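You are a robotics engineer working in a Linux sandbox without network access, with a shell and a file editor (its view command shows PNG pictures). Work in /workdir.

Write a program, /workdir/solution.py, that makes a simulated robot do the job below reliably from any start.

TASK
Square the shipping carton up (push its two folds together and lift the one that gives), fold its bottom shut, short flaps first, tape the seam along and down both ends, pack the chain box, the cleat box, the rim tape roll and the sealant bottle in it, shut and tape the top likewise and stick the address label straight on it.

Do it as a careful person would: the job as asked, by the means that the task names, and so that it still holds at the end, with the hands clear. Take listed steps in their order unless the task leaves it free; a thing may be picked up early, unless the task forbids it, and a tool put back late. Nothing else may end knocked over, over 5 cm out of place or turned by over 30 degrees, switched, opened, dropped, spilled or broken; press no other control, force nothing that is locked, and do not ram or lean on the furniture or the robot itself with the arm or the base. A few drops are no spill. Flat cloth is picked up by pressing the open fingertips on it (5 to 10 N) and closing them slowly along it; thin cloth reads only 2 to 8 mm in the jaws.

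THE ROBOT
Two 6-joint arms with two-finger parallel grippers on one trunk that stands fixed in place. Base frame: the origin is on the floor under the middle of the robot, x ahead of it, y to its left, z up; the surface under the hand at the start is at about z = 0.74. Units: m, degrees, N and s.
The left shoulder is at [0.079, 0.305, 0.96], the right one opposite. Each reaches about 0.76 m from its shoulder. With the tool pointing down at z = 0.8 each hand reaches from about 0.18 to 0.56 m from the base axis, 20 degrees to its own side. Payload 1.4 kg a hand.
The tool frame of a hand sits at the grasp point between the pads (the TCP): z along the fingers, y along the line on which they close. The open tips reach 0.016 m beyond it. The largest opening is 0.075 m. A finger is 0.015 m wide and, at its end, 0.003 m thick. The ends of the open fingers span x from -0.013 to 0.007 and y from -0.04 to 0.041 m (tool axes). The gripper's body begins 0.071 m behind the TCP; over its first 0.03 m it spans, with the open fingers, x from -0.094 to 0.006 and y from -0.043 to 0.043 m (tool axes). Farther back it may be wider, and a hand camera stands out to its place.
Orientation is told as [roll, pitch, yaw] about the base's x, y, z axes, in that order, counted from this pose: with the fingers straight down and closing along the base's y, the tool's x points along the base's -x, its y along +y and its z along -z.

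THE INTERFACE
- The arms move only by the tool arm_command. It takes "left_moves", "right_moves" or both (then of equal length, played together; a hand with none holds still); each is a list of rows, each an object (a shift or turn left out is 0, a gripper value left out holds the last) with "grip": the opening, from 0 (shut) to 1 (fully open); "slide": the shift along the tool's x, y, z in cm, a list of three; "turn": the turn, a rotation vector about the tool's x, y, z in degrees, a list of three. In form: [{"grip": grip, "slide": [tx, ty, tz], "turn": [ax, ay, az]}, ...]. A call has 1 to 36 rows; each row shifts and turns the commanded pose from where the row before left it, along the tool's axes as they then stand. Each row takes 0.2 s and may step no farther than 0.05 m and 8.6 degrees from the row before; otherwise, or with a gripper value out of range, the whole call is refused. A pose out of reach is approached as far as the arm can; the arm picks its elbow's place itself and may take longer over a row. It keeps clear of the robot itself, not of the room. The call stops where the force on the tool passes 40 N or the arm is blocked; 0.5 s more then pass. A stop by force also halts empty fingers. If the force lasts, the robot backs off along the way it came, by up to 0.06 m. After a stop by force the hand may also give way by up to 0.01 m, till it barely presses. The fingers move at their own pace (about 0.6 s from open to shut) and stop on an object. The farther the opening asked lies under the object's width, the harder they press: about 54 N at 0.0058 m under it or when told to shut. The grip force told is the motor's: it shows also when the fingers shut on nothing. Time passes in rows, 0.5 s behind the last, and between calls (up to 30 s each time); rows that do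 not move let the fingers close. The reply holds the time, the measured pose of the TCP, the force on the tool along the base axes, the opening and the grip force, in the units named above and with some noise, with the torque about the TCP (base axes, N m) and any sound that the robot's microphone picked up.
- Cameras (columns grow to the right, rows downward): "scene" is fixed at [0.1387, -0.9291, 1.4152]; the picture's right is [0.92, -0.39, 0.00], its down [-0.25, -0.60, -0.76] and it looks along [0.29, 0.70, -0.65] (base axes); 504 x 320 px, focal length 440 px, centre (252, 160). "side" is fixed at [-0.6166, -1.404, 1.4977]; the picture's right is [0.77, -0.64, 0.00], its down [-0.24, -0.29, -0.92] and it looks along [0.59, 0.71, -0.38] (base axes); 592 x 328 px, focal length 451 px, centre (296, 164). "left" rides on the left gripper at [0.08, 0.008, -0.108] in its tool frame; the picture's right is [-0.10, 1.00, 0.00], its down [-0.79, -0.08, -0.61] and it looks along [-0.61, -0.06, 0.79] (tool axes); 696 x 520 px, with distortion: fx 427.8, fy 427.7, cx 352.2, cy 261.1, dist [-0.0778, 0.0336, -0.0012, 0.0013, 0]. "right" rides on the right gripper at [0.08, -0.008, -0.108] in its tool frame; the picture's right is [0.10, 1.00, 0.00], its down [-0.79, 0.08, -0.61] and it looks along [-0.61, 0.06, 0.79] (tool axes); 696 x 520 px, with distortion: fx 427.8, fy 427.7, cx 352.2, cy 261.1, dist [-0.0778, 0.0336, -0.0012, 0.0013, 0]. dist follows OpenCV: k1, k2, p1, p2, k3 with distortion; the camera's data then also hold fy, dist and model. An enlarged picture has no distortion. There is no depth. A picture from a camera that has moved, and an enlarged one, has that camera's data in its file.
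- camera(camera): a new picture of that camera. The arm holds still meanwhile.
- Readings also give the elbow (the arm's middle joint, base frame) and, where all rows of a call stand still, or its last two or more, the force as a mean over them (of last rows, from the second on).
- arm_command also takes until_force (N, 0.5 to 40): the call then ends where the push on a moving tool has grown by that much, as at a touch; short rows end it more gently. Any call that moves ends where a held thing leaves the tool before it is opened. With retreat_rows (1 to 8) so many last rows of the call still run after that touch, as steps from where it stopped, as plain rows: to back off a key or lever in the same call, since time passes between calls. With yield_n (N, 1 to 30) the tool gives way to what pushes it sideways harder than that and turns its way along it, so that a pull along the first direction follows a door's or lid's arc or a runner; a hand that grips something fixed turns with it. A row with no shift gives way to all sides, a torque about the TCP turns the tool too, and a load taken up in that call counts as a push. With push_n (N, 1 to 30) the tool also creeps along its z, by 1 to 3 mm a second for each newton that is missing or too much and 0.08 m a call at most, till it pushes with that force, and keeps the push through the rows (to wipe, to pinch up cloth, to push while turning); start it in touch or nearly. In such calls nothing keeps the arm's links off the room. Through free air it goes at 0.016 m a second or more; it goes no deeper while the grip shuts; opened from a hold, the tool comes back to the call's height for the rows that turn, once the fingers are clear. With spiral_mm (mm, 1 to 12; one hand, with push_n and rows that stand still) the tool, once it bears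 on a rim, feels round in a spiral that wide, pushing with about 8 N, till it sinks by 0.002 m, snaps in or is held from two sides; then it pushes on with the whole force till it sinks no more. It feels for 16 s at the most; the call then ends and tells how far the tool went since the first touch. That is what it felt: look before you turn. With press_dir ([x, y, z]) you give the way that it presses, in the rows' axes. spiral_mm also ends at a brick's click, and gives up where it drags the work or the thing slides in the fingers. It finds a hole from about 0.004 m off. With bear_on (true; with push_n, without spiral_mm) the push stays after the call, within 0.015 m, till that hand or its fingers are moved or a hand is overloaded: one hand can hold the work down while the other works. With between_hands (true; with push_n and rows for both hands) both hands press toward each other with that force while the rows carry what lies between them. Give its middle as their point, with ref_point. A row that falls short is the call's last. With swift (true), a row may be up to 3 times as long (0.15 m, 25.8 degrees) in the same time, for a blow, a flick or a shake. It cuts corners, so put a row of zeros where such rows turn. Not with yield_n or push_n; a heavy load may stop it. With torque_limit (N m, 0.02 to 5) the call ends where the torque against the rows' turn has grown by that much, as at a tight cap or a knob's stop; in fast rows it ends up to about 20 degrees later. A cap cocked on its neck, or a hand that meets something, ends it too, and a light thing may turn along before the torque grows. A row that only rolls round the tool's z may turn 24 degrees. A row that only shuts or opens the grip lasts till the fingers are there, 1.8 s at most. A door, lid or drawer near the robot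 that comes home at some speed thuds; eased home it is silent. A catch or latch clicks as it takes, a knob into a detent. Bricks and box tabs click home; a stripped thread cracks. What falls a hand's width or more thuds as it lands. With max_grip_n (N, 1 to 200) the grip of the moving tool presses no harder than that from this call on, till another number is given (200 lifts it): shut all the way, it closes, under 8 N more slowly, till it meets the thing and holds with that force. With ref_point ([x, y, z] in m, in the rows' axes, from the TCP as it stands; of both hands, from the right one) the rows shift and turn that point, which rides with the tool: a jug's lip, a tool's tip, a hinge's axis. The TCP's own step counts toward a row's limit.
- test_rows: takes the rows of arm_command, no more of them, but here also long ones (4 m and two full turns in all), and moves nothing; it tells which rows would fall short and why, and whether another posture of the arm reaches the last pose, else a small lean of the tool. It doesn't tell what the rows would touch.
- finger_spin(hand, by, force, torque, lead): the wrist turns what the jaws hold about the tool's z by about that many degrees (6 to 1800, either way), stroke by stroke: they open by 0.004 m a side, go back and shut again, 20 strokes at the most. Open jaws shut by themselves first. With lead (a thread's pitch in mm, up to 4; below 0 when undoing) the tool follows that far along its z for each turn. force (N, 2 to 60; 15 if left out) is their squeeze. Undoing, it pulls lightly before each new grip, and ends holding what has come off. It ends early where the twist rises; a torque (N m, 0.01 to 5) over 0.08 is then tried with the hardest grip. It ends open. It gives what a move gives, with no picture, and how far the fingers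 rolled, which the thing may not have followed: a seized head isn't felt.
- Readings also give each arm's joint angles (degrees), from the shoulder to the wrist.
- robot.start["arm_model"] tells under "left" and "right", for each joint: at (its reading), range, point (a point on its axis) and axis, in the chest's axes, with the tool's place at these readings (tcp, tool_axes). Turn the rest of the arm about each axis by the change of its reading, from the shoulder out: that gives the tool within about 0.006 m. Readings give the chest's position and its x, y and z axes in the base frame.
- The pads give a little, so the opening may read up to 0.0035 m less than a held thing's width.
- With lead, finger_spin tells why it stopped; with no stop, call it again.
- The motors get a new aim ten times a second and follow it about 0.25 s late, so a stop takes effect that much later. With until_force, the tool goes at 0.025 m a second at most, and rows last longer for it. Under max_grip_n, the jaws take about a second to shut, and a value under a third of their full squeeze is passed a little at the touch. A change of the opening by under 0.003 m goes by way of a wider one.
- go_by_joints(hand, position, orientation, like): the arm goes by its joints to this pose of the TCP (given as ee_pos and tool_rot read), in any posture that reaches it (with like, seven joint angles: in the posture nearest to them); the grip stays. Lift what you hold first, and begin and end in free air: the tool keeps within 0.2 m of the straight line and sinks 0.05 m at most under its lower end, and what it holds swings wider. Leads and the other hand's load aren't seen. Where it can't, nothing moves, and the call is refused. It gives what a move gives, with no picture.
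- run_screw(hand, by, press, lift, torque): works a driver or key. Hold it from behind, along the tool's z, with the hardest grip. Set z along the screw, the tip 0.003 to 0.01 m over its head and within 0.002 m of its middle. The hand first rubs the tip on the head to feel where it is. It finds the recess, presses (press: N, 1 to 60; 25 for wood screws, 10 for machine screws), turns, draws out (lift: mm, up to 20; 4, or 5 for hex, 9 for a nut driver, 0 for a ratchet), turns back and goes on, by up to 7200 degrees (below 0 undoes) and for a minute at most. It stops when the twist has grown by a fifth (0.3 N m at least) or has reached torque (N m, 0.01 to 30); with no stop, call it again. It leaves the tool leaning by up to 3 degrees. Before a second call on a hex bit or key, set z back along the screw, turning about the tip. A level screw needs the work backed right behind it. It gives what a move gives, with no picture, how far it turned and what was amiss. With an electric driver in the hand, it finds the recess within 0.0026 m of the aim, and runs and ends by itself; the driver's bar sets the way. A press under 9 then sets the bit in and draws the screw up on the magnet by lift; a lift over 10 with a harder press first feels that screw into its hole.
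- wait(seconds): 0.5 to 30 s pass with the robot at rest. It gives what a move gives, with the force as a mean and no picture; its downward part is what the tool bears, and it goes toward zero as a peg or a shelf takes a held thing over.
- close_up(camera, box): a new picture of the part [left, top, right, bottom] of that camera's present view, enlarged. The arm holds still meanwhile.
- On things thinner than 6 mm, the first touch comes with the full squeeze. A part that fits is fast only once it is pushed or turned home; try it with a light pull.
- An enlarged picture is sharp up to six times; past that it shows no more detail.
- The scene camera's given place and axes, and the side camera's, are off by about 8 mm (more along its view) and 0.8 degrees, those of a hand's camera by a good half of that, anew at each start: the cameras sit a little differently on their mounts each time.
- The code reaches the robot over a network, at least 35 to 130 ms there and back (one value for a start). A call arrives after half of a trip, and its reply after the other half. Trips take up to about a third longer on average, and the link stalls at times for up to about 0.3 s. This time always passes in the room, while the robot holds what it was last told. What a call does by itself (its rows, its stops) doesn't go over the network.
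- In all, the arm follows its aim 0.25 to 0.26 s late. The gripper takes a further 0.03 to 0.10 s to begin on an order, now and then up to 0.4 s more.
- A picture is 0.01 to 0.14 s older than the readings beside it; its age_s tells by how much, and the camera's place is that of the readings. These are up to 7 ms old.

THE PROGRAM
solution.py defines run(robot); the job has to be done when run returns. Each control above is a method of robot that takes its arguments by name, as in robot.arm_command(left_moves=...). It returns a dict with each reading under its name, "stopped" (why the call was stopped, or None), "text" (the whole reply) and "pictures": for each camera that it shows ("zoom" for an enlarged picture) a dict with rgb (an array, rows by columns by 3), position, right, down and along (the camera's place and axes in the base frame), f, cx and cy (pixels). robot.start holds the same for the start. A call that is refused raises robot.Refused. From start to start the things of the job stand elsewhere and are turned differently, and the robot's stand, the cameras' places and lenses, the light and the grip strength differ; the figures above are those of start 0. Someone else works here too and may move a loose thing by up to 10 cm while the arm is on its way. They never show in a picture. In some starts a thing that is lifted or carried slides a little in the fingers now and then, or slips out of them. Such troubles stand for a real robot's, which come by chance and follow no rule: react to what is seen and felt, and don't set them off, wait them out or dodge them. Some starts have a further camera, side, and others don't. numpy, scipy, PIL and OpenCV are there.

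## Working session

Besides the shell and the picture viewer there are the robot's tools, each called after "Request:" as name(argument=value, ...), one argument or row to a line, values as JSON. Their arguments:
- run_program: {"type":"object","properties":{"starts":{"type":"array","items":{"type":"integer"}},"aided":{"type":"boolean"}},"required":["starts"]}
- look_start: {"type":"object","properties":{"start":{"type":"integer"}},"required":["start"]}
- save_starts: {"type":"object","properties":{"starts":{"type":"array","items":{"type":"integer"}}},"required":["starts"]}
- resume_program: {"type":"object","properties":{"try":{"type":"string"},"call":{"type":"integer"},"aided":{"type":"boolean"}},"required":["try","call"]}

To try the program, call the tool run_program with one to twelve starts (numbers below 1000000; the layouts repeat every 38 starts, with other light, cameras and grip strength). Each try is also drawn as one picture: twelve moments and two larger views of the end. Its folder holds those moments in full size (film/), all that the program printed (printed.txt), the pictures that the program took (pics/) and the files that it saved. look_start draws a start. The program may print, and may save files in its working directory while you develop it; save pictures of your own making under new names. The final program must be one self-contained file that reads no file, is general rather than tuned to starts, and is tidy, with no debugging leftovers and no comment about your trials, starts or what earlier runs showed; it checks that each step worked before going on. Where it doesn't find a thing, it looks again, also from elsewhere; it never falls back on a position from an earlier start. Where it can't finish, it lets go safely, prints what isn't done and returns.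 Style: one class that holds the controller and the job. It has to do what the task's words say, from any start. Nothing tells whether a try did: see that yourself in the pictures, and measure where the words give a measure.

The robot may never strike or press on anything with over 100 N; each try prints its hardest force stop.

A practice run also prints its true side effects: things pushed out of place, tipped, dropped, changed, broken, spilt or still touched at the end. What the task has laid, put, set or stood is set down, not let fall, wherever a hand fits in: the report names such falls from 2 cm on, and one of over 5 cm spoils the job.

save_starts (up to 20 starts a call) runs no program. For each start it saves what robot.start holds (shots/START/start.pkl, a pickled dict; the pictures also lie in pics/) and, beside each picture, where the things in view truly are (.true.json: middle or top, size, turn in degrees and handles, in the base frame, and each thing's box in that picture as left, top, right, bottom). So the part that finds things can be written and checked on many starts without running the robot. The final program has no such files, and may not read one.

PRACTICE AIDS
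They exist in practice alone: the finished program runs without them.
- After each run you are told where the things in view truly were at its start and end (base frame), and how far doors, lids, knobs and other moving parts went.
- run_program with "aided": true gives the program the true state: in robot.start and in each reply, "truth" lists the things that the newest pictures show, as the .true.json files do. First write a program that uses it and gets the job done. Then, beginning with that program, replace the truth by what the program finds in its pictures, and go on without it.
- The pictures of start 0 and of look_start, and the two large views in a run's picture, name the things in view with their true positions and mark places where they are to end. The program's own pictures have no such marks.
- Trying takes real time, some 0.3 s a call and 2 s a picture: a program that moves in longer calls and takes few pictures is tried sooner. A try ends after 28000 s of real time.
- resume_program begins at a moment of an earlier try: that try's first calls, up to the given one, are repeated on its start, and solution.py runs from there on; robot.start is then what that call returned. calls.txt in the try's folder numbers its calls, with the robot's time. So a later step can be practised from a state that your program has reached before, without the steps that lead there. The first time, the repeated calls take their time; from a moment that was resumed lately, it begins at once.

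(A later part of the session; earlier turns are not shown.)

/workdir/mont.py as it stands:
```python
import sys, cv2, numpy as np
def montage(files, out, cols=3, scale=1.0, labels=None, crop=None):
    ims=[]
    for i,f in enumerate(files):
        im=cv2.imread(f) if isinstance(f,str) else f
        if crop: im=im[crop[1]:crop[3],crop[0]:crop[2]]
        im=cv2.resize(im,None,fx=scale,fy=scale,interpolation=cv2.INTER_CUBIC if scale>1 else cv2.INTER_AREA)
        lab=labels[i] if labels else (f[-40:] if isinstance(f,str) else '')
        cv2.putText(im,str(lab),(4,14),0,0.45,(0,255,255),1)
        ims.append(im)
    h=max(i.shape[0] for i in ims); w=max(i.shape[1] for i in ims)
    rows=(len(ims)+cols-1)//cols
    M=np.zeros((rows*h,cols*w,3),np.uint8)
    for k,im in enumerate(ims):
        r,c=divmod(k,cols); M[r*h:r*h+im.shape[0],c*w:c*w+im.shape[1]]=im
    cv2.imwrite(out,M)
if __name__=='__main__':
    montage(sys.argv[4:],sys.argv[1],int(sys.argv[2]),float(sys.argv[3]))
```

```bash
cd /workdir && sed -n '/def gun_grasp/,/def stick_label/p' job.py
```

```text
    def gun_grasp(self, pose, side=0, lean=25, twist=0):
        """A grasp on the handle of the lying gun; the jaws turn the gun by twist as they close."""
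        hold = tool(side, lean, 0, 0)
        axes = turn(Z, pose[3] + twist) @ hold
        at, way = np.r_[pose[:2], TABLE + 0.029] + turn(Z, pose[3]) @ GUN_GRASP + axes @ TIP, axes[:, 2] * 0.08
        worth = self.fit('right', [(at, axes), (at - way, axes)], hand_balls(SPAN), [part[1:] for part in self.obstacles('tape gun')])
        return SimpleNamespace(hand='right', name='tape gun', worth=worth, pose=(at, axes), home=None, way=way, width=0.022, opening=SPAN,
                               play=0.04, squeeze=200, cargo=np.c_[(GUN_BALLS[:, :3] - GUN_GRASP) @ hold, GUN_BALLS[:, 3]],
                               load=(4.5, (X * 0.02 - GUN_GRASP) @ hold))

    def working_grasp(self, pose):
        return max((self.gun_grasp(pose, twist=twist) for twist in range(0, 25, 4)), key=lambda grasp: min(grasp.worth, 2))

    def bring_gun_home(self):
        """Takes the gun in whatever way the hand can, and lays it where it was found."""
        grasp, home = max(([self.gun_grasp(pose, *style) for pose in (self.things['tape gun'], self.gun_home)] for style in GUN_STYLES),
                          key=lambda pair: min(pair[0].worth, pair[1].worth, 5))
        grasp.home = home.pose
        self.take(grasp)
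        self.put_back('right')

    def take_gun(self):
        self.work_with('right', TIP)
        grasp = self.working_grasp(self.look_for('tape gun'))
        if grasp.worth < min(self.working_grasp(self.gun_home).worth, 2) - 3:
            self.bring_gun_home()
            grasp = self.working_grasp(self.look_for('tape gun'))
        grasp.home = self.working_grasp(self.gun_home).pose
        self.take(grasp)
        self.work_with('right', (ROLLER - GUN_GRASP) @ GUN_HOLD)

    def tidy_gun(self):
        """Sees to it that the gun lies where it was found."""
        for _ in range(3):
            off = self.look_for('tape gun') - self.gun_home
            if np.linalg.norm(off[:2]) < 0.03 and abs(wrap(off[3])) < 19:
                return
            self.bring_gun_home()
        raise Trouble('the tape gun does not stay in its place')

    def gun_at(self, along, up, tilt, force=NONE):
        """Pose of the roller over the seam, from the middle of the carton's top; the handle leads by tilt."""
        top, seam = self.carton
        way = heading(seam)
        x, y = -Z * cos(tilt) - way * sin(tilt), Z * sin(tilt) - way * cos(tilt)
        return top + Z * up + way * along, np.column_stack([x, y, cross(x, y)]) @ GUN_HOLD, force

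    def hold_down(self):
        """Presses both long flaps shut with the open fingers of the left hand, near the far end of the seam."""
        top, seam = self.carton
        at, axes = top + Z * 0.008 + heading(seam) * 0.065, tool(seam, -40, 0, 0)
        self.travel('left', at + Z * 0.07, axes, grip=0.7)
        self.move({'left': [(at + Z * up, axes, -Z * force) for up, force in ((0.03, 0), (0.016, 5), (0.008, 9), (0, 14))]}, step=0.005)
        if self.pose('left')[0][2] > at[2] + 0.012:
            raise Trouble('the long flaps do not lie flat')
        self.things['carton'][11:] = 90

    def brace(self):
        """Holds the shut carton down with a fingertip of the left hand, beside the seam."""
        top, seam = self.carton
        at, axes = top + Z * 0.009 + heading(seam - 90) * 0.056, tool(seam, -37, -37, 0)
        self.travel('left', at + Z * 0.025, axes, grip=0)
        self.move({'left': [(at, axes), (at, axes, -Z * 14)]}, step=0.006)

    def lift_off(self, hand):
        at, axes = self.pose(hand)
        self.move({hand: [(at, axes), (at + Z * 0.035, axes)]}, step=0.01)

    def lay_strip(self):
        """Tapes the seam from half way up the near end to half way down the far end, while the left hand holds the carton.
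        The roller would be thrown off the corners if it pressed there, so it goes round them in the air."""
        def roll(along, up, tilt, forward=0, down=0, within=1.):
            """Leads the roller on, and learns from where it gets to where the carton's faces are and how the arm strays."""
            at, axes, force = self.gun_at(along, up, tilt, way * forward - Z * down)
            normal = unit(force) if force.any() else NONE
            for _ in range(4):
                self.go('right', at + face + stray, axes, force, step=0.004)
                miss = self.pose('right')[0] - at - face
                sunk = miss @ normal
                miss -= normal * sunk
                if np.linalg.norm(miss) > 0.035:
                    raise Trouble('the tape gun is caught')
                face[:] += normal * np.clip(sunk, -0.006, 0.006) * (np.linalg.norm(miss) < 0.015)
                stray[:] = np.clip(stray - normal * (stray @ normal) - 0.6 * miss, -0.015, 0.015)
                if np.linalg.norm(miss - aside * (miss @ aside)) < within:
                    break
            if 'snap' in self.heard and up > -0.05:
                raise Trouble('the tape has torn')

        gaping = min(self.things['carton'][11:]) < 80
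        way, aside, face, stray = heading(self.carton[1]), heading(self.carton[1] - 90), np.zeros(3), np.zeros(3)
        end, over = LONG + BOARD / 2 + ROLLER_RADIUS, BOARD / 2 + ROLLER_RADIUS
        self.take_gun()
        (self.hold_down if gaping else self.brace)()
        self.travel('right', *self.gun_at(-end - 0.025, -0.05, 15)[:2])
        self.heard = ''
        for stage in ((-end - 0.006, -0.05, 15), (-end, -0.05, 15, 5), (-end, -0.03, 15, 5), (-end, -SKIP[0], 15, 5, 0, 0.003),
                      (-end - 0.002, -SKIP[0], 15), (-end, over + 0.003, 15), (SKIP[1] - LONG, over + 0.003, 15, 0, 0, 0.003),
                      (SKIP[1] - LONG, over, 15, 0, 7)):
            roll(*stage)
        self.heard = ''
        for stage in ((-0.065, over, 15, 0, 7), (-0.03, over, 15, 0, 7)):
            roll(*stage)
        if 'rip' not in self.heard:
            raise Trouble('the tape has not stuck')
        if gaping:
            self.lift_off('left')
            self.brace()
        for stage in ((0, over, 22, 0, 7), (0.035, over, 30, 0, 7), (0.07, over, 43, 0, 7), (LONG - SKIP[2], over, 50, 0, 7, 0.003),
                      (LONG - SKIP[2], over + 0.002, 50), (end + 0.005, over, 50), (end + 0.005, -SKIP[3], 50, 0, 0, 0.003),
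                      (end, -SKIP[3] - 0.003, 50, -5), (end, -0.033, 50, -5), (end, -0.052, 50, -5, 0, 0.005)):
            roll(*stage)
        for tilt in (35, 27, 20):
            if 'snap' not in self.heard:
                roll(end, -0.052, tilt, -4)
        self.strips += 1
        self.go('right', *self.gun_at(end + 0.04, -0.04, 25), step=0.008)
        self.lift_off('left')
        self.rest('left')
        self.put_back('right')

    def taped(self):
        """Whether the tape, which is redder than the board beside it, shows along the shut seam and on both ends."""
        if min(self.look_at_carton()[11:]) < 75 or self.things['carton'][5]:
            return False
        top, seam = self.carton
        strip = np.array([[along, 0, 0.002] for along in np.linspace(-0.085, 0.085, 12)]
                         + [[side * (LONG + 0.002), 0, -down] for side in (-1, 1) for down in (0.018, 0.03)])
        normals = np.array([Z] * 12 + [-X, -X, X, X]) @ turn(Z, seam).T
        points, redder, seen = top + strip @ turn(Z, seam).T, 0, 0
        views = self.overviews(solids('carton', self.things['carton'])[0])
        for hand, leg in (('right', slice(12, 14)), ('left', slice(14, 16))):
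            self.rest(HANDS[hand == 'left'])
            views += self.peer(hand, np.vstack([points[:12:5], *[points[leg] - Z * 0.005] * 5]), views)
        for view in views:
            place = self.camera_place(view)
            spots = pixels(view, place, points[:, None] + np.outer((0, -0.052, 0.052), heading(seam - 90)))
            rays = place[0] - points
            facing = ((rays * normals).sum(1) > 0.2 * np.linalg.norm(rays, axis=1)) & (sample(view.free, spots) > 250).all(1)
            red = sample(cv2.blur(view.tint[0].astype(np.float32), (3, 3)), spots)
            redder, seen = redder + facing * (red[:, 0] - red[:, 1:].mean(1)), seen + facing
        return not (redder < 0.06 * seen).any()

    def tape(self):
        """Lays strips till one covers the seam and both ends."""
        while not self.strips or not self.taped():
            if self.strips == 3:
                self.undone.append('tape a seam all the way')
                break
            self.ready(4)
            self.lay_strip()
        self.tidy_gun()
        self.strips = 0

    # ---- the label ----

    def stick_label(self):
```

```bash
cd /workdir && for s in 16 14 29; do echo "## $s"; grep -E 'roller|Trying' runs/070_start$s/trace.txt | head -32 | sed 's/roller //; s/^ *//' | cut -c1-110; done
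```

```text
## 16
[324] goal [-144 0 -50] read [-148 4 -44] true [-148 -5 -45] F [0 0 -1] 
[325] goal [-125 0 -50] read [-125 2 -48] true [-127 -9 -49] F [0 0 0] 
[326] goal [-118 -1 -51] read [-118 1 -46] true [-119 -9 -48] F [4 1 -3] 
[327] goal [-118 -1 -34] read [-115 -3 -36] true [-115 -13 -37] F [4 1 -1]  rip
[328] goal [-115 0 -7] read [-112 -2 -10] true [-112 -12 -11] F [5 0 0]  rip
[329] goal [-114 2 -6] read [-117 2 -2] true [-117 -8 -3] F [0 1 -1] 
[330] goal [-110 1 15] read [-112 2 18] true [-113 -10 18] F [0 0 -1] 
[331] goal [-87 -1 14] read [-89 3 16] true [-89 -9 16] F [0 0 0] 
[332] goal [-87 -2 11] read [-91 3 19] true [-89 -8 15] F [0 1 -8]  rip
[333] goal [-55 -4 19] read [-66 -5 18] true [-65 -17 14] F [1 -1 -6]  rip
[334] goal [-16 -1 18] read [-28 -3 19] true [-26 -16 14] F [1 0 -7]  rip rip
[339] goal [17 1 19] read [10 -3 19] true [10 -15 14] F [1 0 -7]  rip rip
[340] goal [50 3 19] read [44 -5 19] true [43 -18 14] F [0 1 -8]  rip rip
[341] goal [84 6 19] read [78 -3 16] true [75 -14 14] F [0 1 -7]  rip rip
[342] goal [111 7 16] read [104 -1 16] true [102 -12 13] F [0 1 -6]  rip
[343] goal [112 8 18] read [114 10 17] true [114 -2 15] F [0 0 0] 
[344] goal [132 2 17] read [135 3 18] true [133 -8 16] F [-1 1 0] 
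[345] goal [129 0 -6] read [133 2 -4] true [134 -8 -7] F [-1 2 -1] 
[346] goal [127 -1 -7] read [131 2 -4] true [132 -10 -7] F [-1 2 -1] 
[347] goal [121 -2 -10] read [121 -1 -2] true [123 -14 -8] F [-7 2 -2]  rip
[348] goal [121 -1 -36] read [122 -1 -29] true [121 -14 -34] F [-8 4 -2]  rip
[349] goal [122 -1 -56] read [122 -1 -50] true [120 -13 -55] F [-7 3 -2]  rip
[350] goal [122 0 -56] read [124 3 -49] true [123 -9 -54] F [-6 3 -4]  snap
[351] goal [158 0 -40] read [165 3 -38] true [167 -8 -42] F [-1 1 -1] 
Trying to pack the sealant bottle: the sealant bottle is not in the jaws as it should be
Trying to pack the sealant bottle: the sealant bottle is not in the jaws as it should be
Trying to pack the sealant bottle: the sealant bottle is not in the jaws as it should be
## 14
[328] goal [-144 0 -50] read [-145 2 -48] true [-141 1 -46] F [0 1 -1] 
[329] goal [-125 0 -50] read [-126 2 -48] true [-127 0 -52] F [0 0 0] 
[330] goal [-118 -1 -51] read [-116 2 -46] true [-117 0 -52] F [4 1 -2] 
[331] goal [-116 -2 -34] read [-112 -3 -37] true [-112 -5 -42] F [5 0 0] 
[332] goal [-112 -1 -7] read [-107 -4 -7] true [-106 -5 -13] F [4 1 -1]  rip
[333] goal [-109 1 -7] read [-112 2 -5] true [-111 1 -9] F [0 0 -1] 
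[334] goal [-105 0 16] read [-107 1 19] true [-109 -1 15] F [0 1 -1] 
[335] goal [-82 0 14] read [-91 8 24] true [-91 7 19] F [0 0 -1] 
[336] goal [-78 -5 10] read [-88 6 22] true [-88 4 17] F [0 0 -1] 
[337] goal [-76 -8 6] read [-86 4 22] true [-88 3 17] F [0 0 -2] 
[338] goal [-75 -10 3] read [-87 3 20] true [-85 3 16] F [0 0 -2] 
[339] goal [-74 -11 -2] read [-87 4 23] true [-86 4 15] F [-1 1 -10]  rip
[340] goal [-44 -12 19] read [-55 -10 21] true [-55 -11 14] F [1 0 -6]  rip
[341] goal [-8 -6 21] read [-20 -6 21] true [-22 -8 14] F [1 0 -6]  rip
[346] goal [23 -2 21] read [16 -5 21] true [14 -7 14] F [0 0 -7]  rip rip
[347] goal [56 1 21] read [47 -5 20] true [44 -7 14] F [1 0 -6]  rip rip
[348] goal [90 4 20] read [83 -2 19] true [79 -4 14] F [0 0 -6]  rip rip
[349] goal [117 5 19] read [114 3 19] true [110 1 13] F [0 0 -7]  rip
[350] goal [115 3 19] read [145 10 -9] true [142 9 -15] F [0 0 -3] 
Trying to tape the bottom: the tape gun is caught
[398] goal [-143 0 -50] read [-143 5 -48] true [-142 4 -50] F [0 0 0] 
[399] goal [-125 0 -50] read [-125 3 -48] true [-124 1 -50] F [0 0 0] 
[400] goal [-118 -2 -51] read [-120 -1 -49] true [-118 -3 -52] F [4 1 -2] 
[401] goal [-120 -1 -32] read [-111 -19 -49] true [-109 -21 -50] F [4 2 0] 
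[402] goal [-120 10 2] read [-114 0 -5] true [-112 -2 -7] F [4 1 0]  rip
[403] goal [-116 10 1] read [-118 10 1] true [-117 9 -1] F [0 0 0] 
[404] goal [-113 4 20] read [-115 7 19] true [-113 7 17] F [0 0 0] 
[405] goal [-91 0 19] read [-92 2 21] true [-91 0 19] F [0 0 -1] 
[406] goal [-91 -1 16] read [-91 0 18] true [-91 -2 16] F [0 0 -1] 
[407] goal [-91 -1 12] read [-91 2 19] true [-89 1 14] F [0 1 -8] 
[408] goal [-60 -3 19] read [-69 -2 18] true [-68 -4 14] F [1 0 -6]  rip
[409] goal [-20 -1 18] read [-30 -2 18] true [-29 -4 14] F [1 0 -6]  rip
## 29
[297] goal [-143 0 -50] read [-144 0 -47] true [-148 -3 -53] F [0 0 -1] 
[298] goal [-125 0 -50] read [-126 -1 -47] true [-130 -3 -53] F [0 0 0] 
[299] goal [-118 0 -52] read [-108 0 -51] true [-112 -1 -58] F [4 0 -1] 
[300] goal [-112 0 -31] read [-105 -4 -35] true [-107 -5 -42] F [5 0 0] 
[301] goal [-106 2 -5] read [-102 -2 -7] true [-103 -4 -14] F [5 0 0]  rip
[302] goal [-104 4 -5] read [-103 3 -4] true [-107 0 -10] F [0 0 0] 
[303] goal [-102 2 17] read [-103 3 20] true [-107 0 14] F [0 0 0] 
[304] goal [-79 0 15] read [-96 2 24] true [-100 -1 19] F [1 0 0] 
[305] goal [-68 -1 10] read [-92 5 28] true [-97 2 22] F [1 1 -2] 
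[306] goal [-61 -3 3] read [-94 8 28] true [-97 4 21] F [1 0 -2] 
[307] goal [-59 -1 1] read [-93 11 28] true [-97 7 21] F [1 0 -2] 
[308] goal [-58 -1 -2] read [-100 -38 -24] true [-103 -42 -31] F [5 0 -1]  rip
Trying to tape the bottom: the tape gun is caught
Trying to tape the bottom: the right arm cannot reach far enough
Trying to tape the bottom: the right arm cannot reach far enough
```

```bash
cd /workdir && for s in 16 14 29 37 4 23; do echo "## $s $(grep -E 'hold_down' runs/070_start$s/trace.txt | sed -n 2p | cut -c1-150)"; done; grep -n -B6 '   tape' runs/070_start37/log.txt | grep -E 'tape|carton' | cut -c1-140 | head -8; cat tmp/tp.py; ls runs/070_start37/pics | awk -F_ '$1>300 && $1<470' | grep png | tr '\n' ' '
```

```text
## 16    [323] hold_down:1542 |l [353 -106 939] e[-1 -2 10] a1 F[2 -2 -16] w52 l94 r92 b90 f90
## 14    [327] hold_down:1542 |l [347 -103 932] e[-2 1 3] a1 F[1 -1 -15] w52 l93 r92 b90 f90
## 29    [295] hold_down:1542 |l [352 -115 934] e[-4 -2 5] a1 F[1 -1 -16] w52 l94 r93 b90 f90
## 37    [323] hold_down:1542 |l [350 -113 934] e[-1 1 5] a1 F[1 -1 -15] w53 l93 r93 b90 f90
## 4    [319] hold_down:1542 |l [359 -104 935] e[-4 -2 6] a0 F[1 -1 -16] w53 l94 r92 b90 f90
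## 23    [289] hold_down:1542 |l [348 -106 936] e[0 0 7] a1 F[1 -1 -16] w53 l93 b90 f90
58-== 6 tape the bottom [call 305, t 651, real 507, cpu 44]
59-   [311] found tape gun 3v 0.98/229 u0.4 [497 -574 770] 10  err [1 1 1] -0.2
60-   take right tape gun [435, -602, 753] open 75 worth 2.1
61-   [313] glance tape gun 1v 1.00/96 u0.6 [497 -576 770] 10  err [0 -1 1] -0.1
62-   put right tape gun [435, -601, 753]
63-   [370] found carton 4v 0.85/582 u0.3 [399 -158 741] 137 [2 2 92 92 86 86] err [4 -1 0] -0.0
64:   tape [23 23 23 22 22 22 21 21 20 23 23 24  6  9 25 25] [3 3 3 3 3 3 3 3 3 2 2 2 1 1 1 1]
65-   [386] found carton 4v 0.83/598 u0.3 [398 -157 741] 136 [1 3 92 92 87 87] err [3 0 0] -0.6
"""tp.py run:call ... : crops of the carton in the views of the first find after that call"""
from off import *
ims=[]
for a in sys.argv[1:]:
    run,n=a.split(':'); R=Rec(run); f=[f for f in R.finds if f['name'] in('carton','loose label') and f['n']>=int(n) and len(f['views'])>=3][0]; f=R.pick(f['name'],f['n'])
    pose=f['things']['carton'].copy(); pose[9:]=90
    row=[crop(R.P,v,'carton',pose,330,pad=1.05,lines=False) for v in f['v'][:4]]; row=[r if r is not None else np.zeros((330,330,3),np.uint8) for r in row]
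    ims+=row+[row[0]*0]*(4-len(row))
sheet(ims,4)
310_left.png 313_right.png 314_zoom.png 315_zoom.png 322_left.png 323_right.png 324_zoom.png 325_zoom.png 342_left.png 345_right.png 346_zoom.png 347_zoom.png 351_right.png 352_zoom.png 353_zoom.png 355_right.png 411_left.png 414_right.png 415_zoom.png 416_zoom.png 417_zoom.png 418_zoom.png 422_right.png 427_left.png 429_left.png 431_right.png 432_zoom.png 433_zoom.png 436_right.png 437_zoom.png 438_zoom.png 440_right.png 
```

```bash
cd /workdir && d=runs/070_start37/pics; python3 mont.py tmp/m.png 3 0.7 $d/351_right.png $d/352_zoom.png $d/353_zoom.png $d/355_right.png $d/$(ls $d | awk -F_ '$1>355 && $1<411' | grep left.png | head -1) $d/436_right.png 2>&1 | tail -1; ls $d | awk -F_ '$1>355 && $1<411' | head -3; ls $d | grep png | sort -n | awk -F_ '$1>355 && $1<420' | tr '\n' ' '
```

```text
411_left.png 414_right.png 415_zoom.png 416_zoom.png 417_zoom.png 418_zoom.png 
```

```bash
cd /workdir && d=runs/070_start37/pics; ls $d | wc -l; ls $d | grep png | sort -n | sed -n '40,400p' | tr '\n' ' ' | cut -c1-1500; sed -n '/class Rec/,/^def /p' off.py | head -40
```

```text
536
117_zoom.png 123_right.png 144_left.png 145_zoom.png 146_zoom.png 148_left.png 152_right.png 153_zoom.png 154_zoom.png 165_left.png 169_right.png 170_zoom.png 171_zoom.png 178_left.png 179_right.png 180_zoom.png 181_zoom.png 210_left.png 213_right.png 214_zoom.png 215_zoom.png 218_left.png 221_right.png 222_zoom.png 223_zoom.png 228_left.png 229_right.png 230_zoom.png 231_zoom.png 240_left.png 244_right.png 245_zoom.png 246_zoom.png 253_left.png 254_right.png 255_zoom.png 256_zoom.png 276_left.png 280_right.png 281_zoom.png 282_zoom.png 289_left.png 290_right.png 291_zoom.png 292_zoom.png 310_left.png 313_right.png 314_zoom.png 315_zoom.png 322_left.png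 323_right.png 324_zoom.png 325_zoom.png 342_left.png 345_right.png 346_zoom.png 347_zoom.png 351_right.png 352_zoom.png 353_zoom.png 355_right.png 411_left.png 414_right.png 415_zoom.png 416_zoom.png 417_zoom.png 418_zoom.png 422_right.png 427_left.png 429_left.png 431_right.png 432_zoom.png 433_zoom.png 436_right.png 437_zoom.png 438_zoom.png 440_right.png 492_left.png 495_right.png 496_zoom.png 497_zoom.png 498_zoom.png 499_zoom.png 502_right.png 506_left.png 508_left.png 511_right.png 512_zoom.png 513_zoom.png 517_right.png 518_zoom.png 519_zoom.png 521_right.png 575_left.png 578_right.png 579_zoom.png 580_zoom.png 581_zoom.png 582_zoom.png 586_right.png 591_left.png 595_right.png 596_zoom.png 597_zoom.png 600_left.png 602_right.png 603_zoom.png 604_zoom.png 610_left.png 611_right.png 612_zoom.png 613_zoom.png 618_left.png 
class Rec:
    """a run's finds and views, offline"""
    def __init__(s,run):
        s.d=f'/workdir/runs/{run}'; s.finds=loads(s.d+'/finds.pkl'); s.metas=loads(s.d+'/views.pkl'); st=int(run.split('start')[1])
        try: s.start=pickle.load(open(s.d+'/start.pkl','rb'))
        except FileNotFoundError: s.start=pickle.load(open(f'/workdir/shots/{st}/start.pkl','rb'))
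        s.P=fake(s.start); files=sorted(glob.glob(f'{s.d}/pics/*.png'),key=lambda f:int(f.split('/')[-1].split('_')[0])); files=[f for f in files if '/000_' not in f]
        s.metas=[m for k,m in enumerate(s.metas) if sum(o[0]==m[0] for o in s.metas)==1]; s.files=files
    def view(s,n,cam):
        P=s.P
        if n==0: P.reading=s.start; return P.view_of(cam,s.start['pictures'][cam])
        k=[k for k,m in enumerate(s.metas) if m[0]==n and m[1]==cam][0]; _,_,meta,P.reading=s.metas[k]
        f=sorted(glob.glob(f'{s.d}/pics/*.png'),key=lambda f:int(f.split('/')[-1].split('_')[0]))[k-len(s.metas)]
        return P.view_of(cam,dict(meta,rgb=cv2.imread(f)[...,::-1].copy()))
    def pick(s,name=None,n=None,k=0):
        f=[f for f in s.finds if name in(None,f['name']) and n in(None,f['n'])][k]; P=s.P
        P.errors=dict(f['errors']); P.mount=dict(f['mount']); P.things={k:v.copy() for k,v in f['things'].items()}; P.fixtures=f['fixtures']
        f['v']=[s.view(*v) for v in f['views']]
        return f
def crop(P,view,name,pose,size=220,cmap=None,pad=1.5,lines=True):
```

```bash
cd /workdir && d=runs/070_start37/pics; python3 mont.py tmp/m.png 3 0.62 $d/351_right.png $d/352_zoom.png $d/353_zoom.png $d/355_right.png $d/346_zoom.png $d/342_left.png
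```

```text
(no output)
```

View /workdir/tmp/m.png

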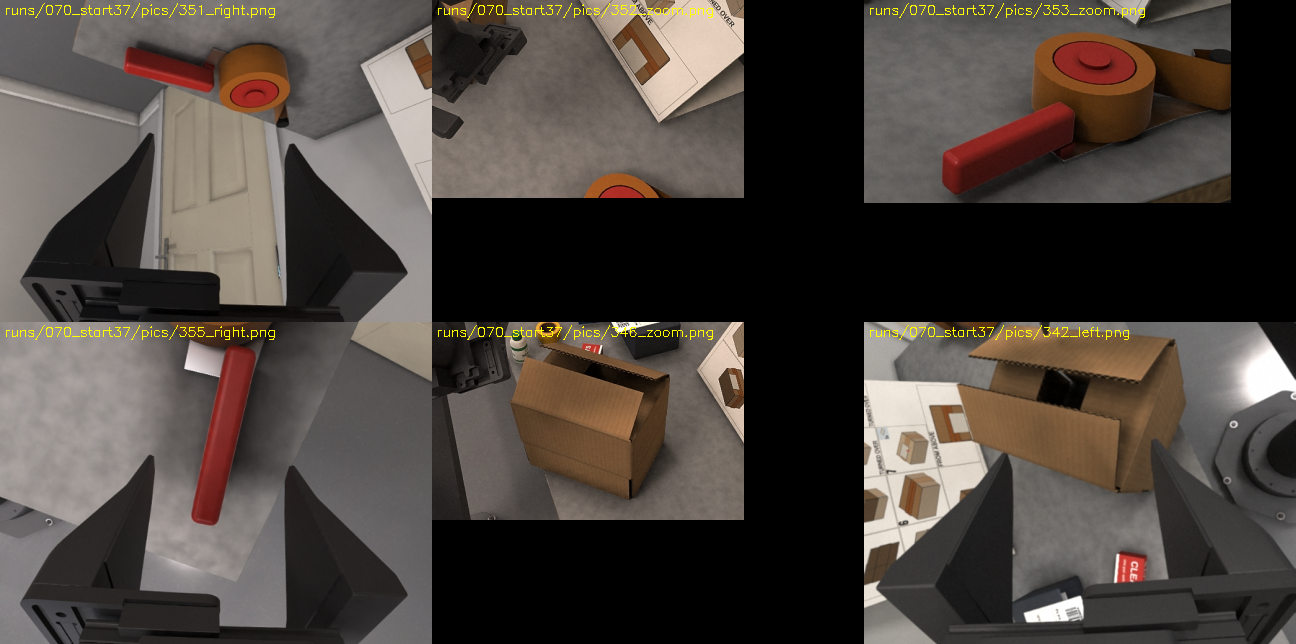

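```bash
cd /workdir && d=runs/070_start37/pics; python3 mont.py tmp/m.png 3 0.62 $d/417_zoom.png $d/418_zoom.png $d/422_right.png $d/427_left.png $d/502_right.png $d/498_zoom.png
```

```text
(no output)
```

View /workdir/tmp/m.png

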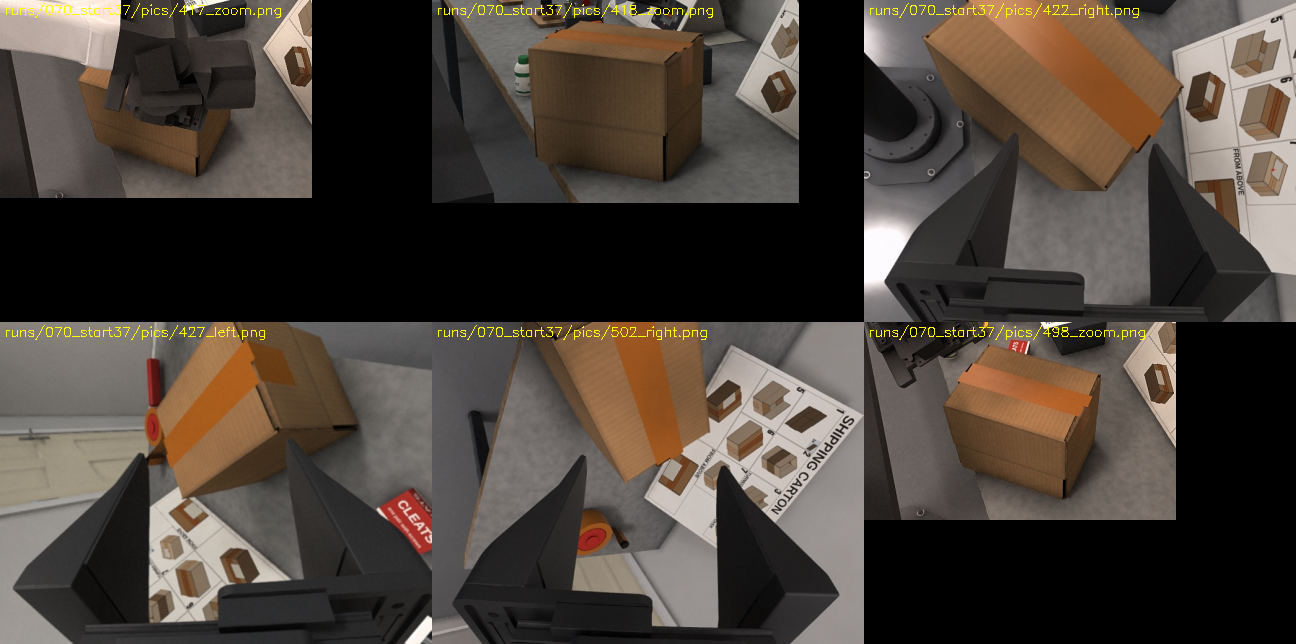

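```bash
cd /workdir && T(){ sed -n "/== $2/,\$p" runs/070_start$1/trace.txt | grep -E 'roller|Trying' | head -$3 | sed 's/roller //; s/^ *//; s/goal/g/; s/read/r/; s/true/t/' | cut -c1-100; }; echo "## 23"; T 23 6 12; echo "## 37 top"; T 37 14 22; echo "## 4 top"; T 4 14 12;  echo "## 14 third"; grep -E 'roller|Trying' runs/070_start14/trace.txt | tail -13 | sed 's/roller //; s/^ *//; s/goal/g/; s/read/r/; s/true/t/' | cut -c1-100
```

```text
## 23
[290] g [-144 0 -50] r [-142 4 -47] t [-140 6 -46] F [0 0 -1] 
[291] g [-125 0 -50] r [-125 0 -47] t [-124 3 -46] F [0 1 -1] 
[292] g [-118 0 -52] r [-121 1 -48] t [-120 4 -49] F [4 2 -2] 
[293] g [-121 -1 -33] r [-120 -3 -35] t [-117 0 -35] F [5 1 -1] 
[294] g [-120 1 -7] r [-120 -5 -11] t [-118 -1 -10] F [5 1 -1]  rip
[295] g [-120 4 -5] r [-120 -3 -9] t [-117 0 -9] F [5 1 -1] 
[296] g [-122 6 -4] r [-121 4 -3] t [-118 8 -1] F [0 1 -1] 
[297] g [-120 4 17] r [-117 4 18] t [-114 8 19] F [0 0 -1] 
[298] g [-99 1 16] r [-97 2 17] t [-96 6 18] F [0 0 0] 
[299] g [-99 0 13] r [-95 2 17] t [-93 5 15] F [0 1 -8] 
[300] g [-69 -1 17] r [-78 -2 17] t [-75 1 15] F [1 0 -7] 
[301] g [-27 0 17] r [-36 -2 17] t [-35 1 15] F [1 0 -7] 
## 37 top
[913] g [-144 0 -50] r [-143 2 -52] t [-144 -3 -53] F [0 0 1] 
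[914] g [-125 0 -50] r [-125 0 -53] t [-124 -4 -54] F [0 -1 1] 
[915] g [-118 0 -48] r [-117 4 -51] t [-118 -2 -52] F [5 -1 1]  rip
[916] g [-117 -2 -27] r [-118 2 -33] t [-118 -2 -33] F [6 -2 2]  snap rip
Trying to tape the top: the tape has torn
[965] g [-144 0 -50] r [-144 1 -52] t [-146 -1 -52] F [0 0 0] 
[966] g [-124 0 -50] r [-126 0 -51] t [-126 -2 -51] F [0 0 1] 
[967] g [-118 0 -49] r [-119 3 -50] t [-120 1 -51] F [5 -1 0]  rip snap rip
[968] g [-119 -2 -30] r [-119 2 -34] t [-119 -1 -35] F [5 -2 2]  rip
Trying to tape the top: the tape has torn
[1017] g [-144 0 -50] r [-143 2 -53] t [-144 -5 -55] F [0 0 0] 
[1018] g [-124 0 -50] r [-126 1 -51] t [-125 -5 -53] F [0 0 1] 
[1019] g [-118 -1 -49] r [-118 2 -49] t [-118 -5 -52] F [5 0 0]  rip
[1020] g [-118 -2 -30] r [-118 1 -34] t [-119 -5 -36] F [5 -1 2]  snap rip
Trying to tape the top: the tape has torn
## 4 top
[913] g [-144 0 -50] r [-141 -4 -50] t [-141 17 -46] F [-1 1 -2] 
[914] g [-125 0 -50] r [-123 -2 -51] t [-125 18 -46] F [0 0 0] 
[915] g [-119 1 -49] r [-115 -2 -50] t [-115 18 -46] F [4 2 -3] 
[916] g [-115 3 -29] r [-115 -5 -35] t [-114 16 -30] F [4 1 -1] 
[917] g [-115 5 -3] r [-115 -3 -10] t [-114 16 -6] F [5 1 -1] 
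[918] g [-115 7 -1] r [-115 -1 -7] t [-115 18 -3] F [5 1 -1] 
[919] g [-117 8 -1] r [-117 4 -2] t [-114 25 3] F [0 1 -1] 
[920] g [-115 5 20] r [-114 2 16] t [-113 22 22] F [0 0 0] 
[921] g [-93 4 20] r [-96 2 20] t [-96 21 26] F [0 0 0] 
[922] g [-90 3 18] r [-92 0 17] t [-93 19 23] F [0 0 0] 
[923] g [-90 3 15] r [-88 -4 12] t [-86 15 15] F [0 1 -8] 
[924] g [-62 5 12] r [-74 1 12] t [-74 19 15] F [1 0 -7] 
## 14 third
[467] g [-144 0 -50] r [-141 4 -50] t [-140 4 -50] F [0 0 0] 
[468] g [-124 0 -50] r [-126 2 -50] t [-124 0 -50] F [0 0 0] 
[469] g [-118 -1 -50] r [-120 0 -49] t [-120 -2 -50] F [4 1 -2] 
[470] g [-120 -1 -31] r [-112 -18 -46] t [-108 -19 -46] F [4 2 0] 
[471] g [-120 10 2] r [-115 0 -5] t [-113 0 -5] F [4 1 -1]  rip
[472] g [-117 10 1] r [-118 9 1] t [-115 9 1] F [0 0 0] 
[473] g [-114 4 20] r [-112 6 16] t [-112 6 18] F [0 -1 0] 
[474] g [-93 1 20] r [-93 1 20] t [-92 2 21] F [0 0 0] 
[475] g [-92 0 18] r [-91 2 18] t [-91 1 19] F [0 0 0] 
[476] g [-93 -2 14] r [-90 -1 16] t [-86 -1 14] F [-1 1 -8] 
[477] g [-63 -1 16] r [-73 0 16] t [-73 -1 14] F [1 -1 -6] 
[478] g [-21 -1 16] r [-31 0 16] t [-31 -1 14] F [1 0 -6]  snap rip
Trying to tape the bottom: the tape has torn
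```

```bash
cd /workdir && for s in 15 24 29; do echo "## $s"; sed -n '/== 6/,$p' runs/070_start$s/log.txt | grep -v 'bB=\|lB=' | head -16 | cut -c1-150; done; grep -B3 -m1 'TROUBLE' runs/070_start15/trace.txt >/dev/null; sed -n '/== 6/,$p' runs/070_start15/trace.txt | head -12 | cut -c1-140
```

```text
## 15
== 6 tape the bottom [call 272, t 577, real 455, cpu 40]
   [278] found tape gun 3v 0.95/229 u0.4 [551 -579 771] 10  err [-2 0 2] -0.2
   take right tape gun [489, -606, 753] open 75 worth 4.4
   [281] glance tape gun 1v 1.00/102 u0.6 [552 -578 771] 10  err [-1 1 2] -0.1
   !! TROUBLE ['tape:1640', 'lay_strip:1584', 'travel:639', 'move:520', 'act:528']
   [294] at |l [371 -113 949] e[0 0 0] a0 F[1 0 -4] w52 |r [580 -328 891] e[0 0 0] a0 F[0 0 0]
Trying to tape the bottom: the arms stopped: stopped in row 15 (right hand): the held thing left the tool; the commanded pose is now the measured one
   resync left None
   resync right None
   [310] found tape gun 3v 0.93/202 u0.5 [632 -534 771] 85  err [-3 3 2] -0.8
   [317] found carton 4v 0.81/487 u0.3 [417 -152 740] 138 [2 2 92 92 52 53] err [1 1 -1] -0.2
   [322] found tape gun 3v 0.95/237 u0.5 [633 -535 771] 85  err [-2 1 2] -0.6
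   take right tape gun [643, -617, 757] open 75 worth -178.6
   !! TROUBLE ['tape:1640', 'lay_strip:1582', 'take_gun:1515', 'bring_gun_home:1508', 'take:660', 'travel:635']
   [322] at |l [52 579 978] e[2 -1 -2] a0 F[0 0 1] w75 |r [423 -482 907] e[-3 1 1] a0 F[1 0 -1] w75
Trying to tape the bottom: the right arm cannot reach far enough
## 24
== 6 tape the bottom [call 309, t 630, real 492, cpu 48]
   [314] found tape gun 3v 0.71/137 u0.5 [449 -624 770] 10  err [0 3 1] -0.4
   take right tape gun [387, -651, 753] open 75 worth 6.1
   [317] glance tape gun 1v 1.00/95 u0.6 [449 -627 770] 10  err [0 1 1] 0.0
   !! TROUBLE ['tape:1640', 'lay_strip:1584', 'travel:639', 'move:520', 'act:528']
   [328] at |l [358 -126 947] e[0 0 0] a0 F[0 1 -4] w53 |r [529 -317 894] e[0 0 0] a0 F[0 0 1]
Trying to tape the bottom: the arms stopped: stopped in row 27 (right hand): the held thing left the tool; the commanded pose is now the measured one
   resync left None
   resync right None
   [344] MISSED tape gun 3v 0.55/102 u2.9 [600 -450 770] 225  err [0 68 1] -56.6
   [346] found tape gun 4v 0.75/182 u0.5 [599 -516 769] 102  err [-1 2 0] 0.0
   [354] found carton 4v 0.82/503 u0.3 [406 -169 739] 137 [2 1 91 92 52 53] err [1 2 -2] -0.1
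   [360] found tape gun 3v 0.76/187 u0.5 [598 -518 770] 101  err [-1 0 1] -0.8
   take right tape gun [631, -594, 757] open 75 worth -121.3
   !! TROUBLE ['tape:1640', 'lay_strip:1582', 'take_gun:1515', 'bring_gun_home:1508', 'take:660', 'travel:635']
   [360] at |l [51 580 979] e[1 0 -1] a0 F[0 0 1] w74 |r [433 -460 987] e[0 2 0] a1 F[0 0 0] w75
## 29
== 6 tape the bottom [call 279, t 585, real 468, cpu 39]
   [285] found tape gun 3v 0.93/228 u0.4 [561 -579 771] 10  err [-1 0 2] -0.3
   take right tape gun [498, -606, 753] open 75 worth 3.6
   [287] glance tape gun 1v 1.00/98 u0.6 [563 -578 771] 10  err [2 1 2] 0.2
   !! TROUBLE ['tape:1640', 'lay_strip:1589', 'roll:1571']
   [308] at |l [348 -112 933] e[-7 0 4] a1 F[2 -2 -17] w53 |r [441 -258 897] e[2 -56 -22] a8 F[-3 3 -1] w22 // heard: rip
Trying to tape the bottom: the tape gun is caught
   put right tape gun [499, -604, 753]
   [334] found tape gun 3v 0.94/193 u0.6 [557 -558 771] 26  err [-1 0 2] -0.8
   [341] found carton 4v 0.81/526 u0.3 [445 -140 740] 150 [3 1 92 92 49 53] err [1 2 -1] 0.6
   !! TROUBLE ['tape:1639', 'ready:1365', 'centre:1300', 'pinch_ends:1287', 'travel:635']
   [344] at |l [330 -72 888] e[1 1 -2] a0 F[-1 1 1] |r [52 -581 982] e[2 -1 2] a0 F[0 0 -1] w75
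Trying to tape the bottom: the right arm cannot reach far enough
   [356] found carton 4v 0.77/556 u0.4 [445 -141 740] 149 [2 0 92 92 50 52] err [1 2 -1] -0.1
   !! TROUBLE ['tape:1639', 'ready:1365', 'centre:1300', 'pinch_ends:1287', 'travel:635']
   [360] at |l [331 -71 885] e[1 0 -5] a0 F[-2 1 2] |r [53 -584 982] e[3 -4 2] a0 F[0 0 -2] w75
== 6 tape the bottom [call 272, t 577, real 455, cpu 40]
   [278] found tape gun 3v 0.95/229 u0.4 [551 -579 771] 10  err [-2 0 2] -0.2
   take right tape gun [489, -606, 753] open 75 worth 4.4
   [280] take:660 |r [461 -621 825] e[2 0 0] a1 F[0 0 1] w75
   [281] glance tape gun 1v 1.00/102 u0.6 [552 -578 771] 10  err [-1 1 2] -0.1
   [282] take:662 |r [478 -613 785] e[0 -2 2] a0 F[1 0 -1] w75
   [283] take:663 |r [477 -609 781] e[0 2 -3] a0 F[0 0 0] w75
   [284] take:663 |r [476 -610 782] e[-1 1 -2] a0 F[0 0 1] w75
   [285] take:663 |r [479 -611 784] e[1 0 0] a0 F[-1 0 1] w75
   [286] take:664 |r [491 -605 756] e[1 0 3] a0 F[0 0 0] w75
   [288] take:670 |r [491 -604 819] e[1 1 -5] a0 F[-1 0 1] w22
   [291] hold_down:1541 |l [367 -105 1006] e[3 -3 7] a1 F[0 0 -1] w52 l94 r92 b53 f53
```

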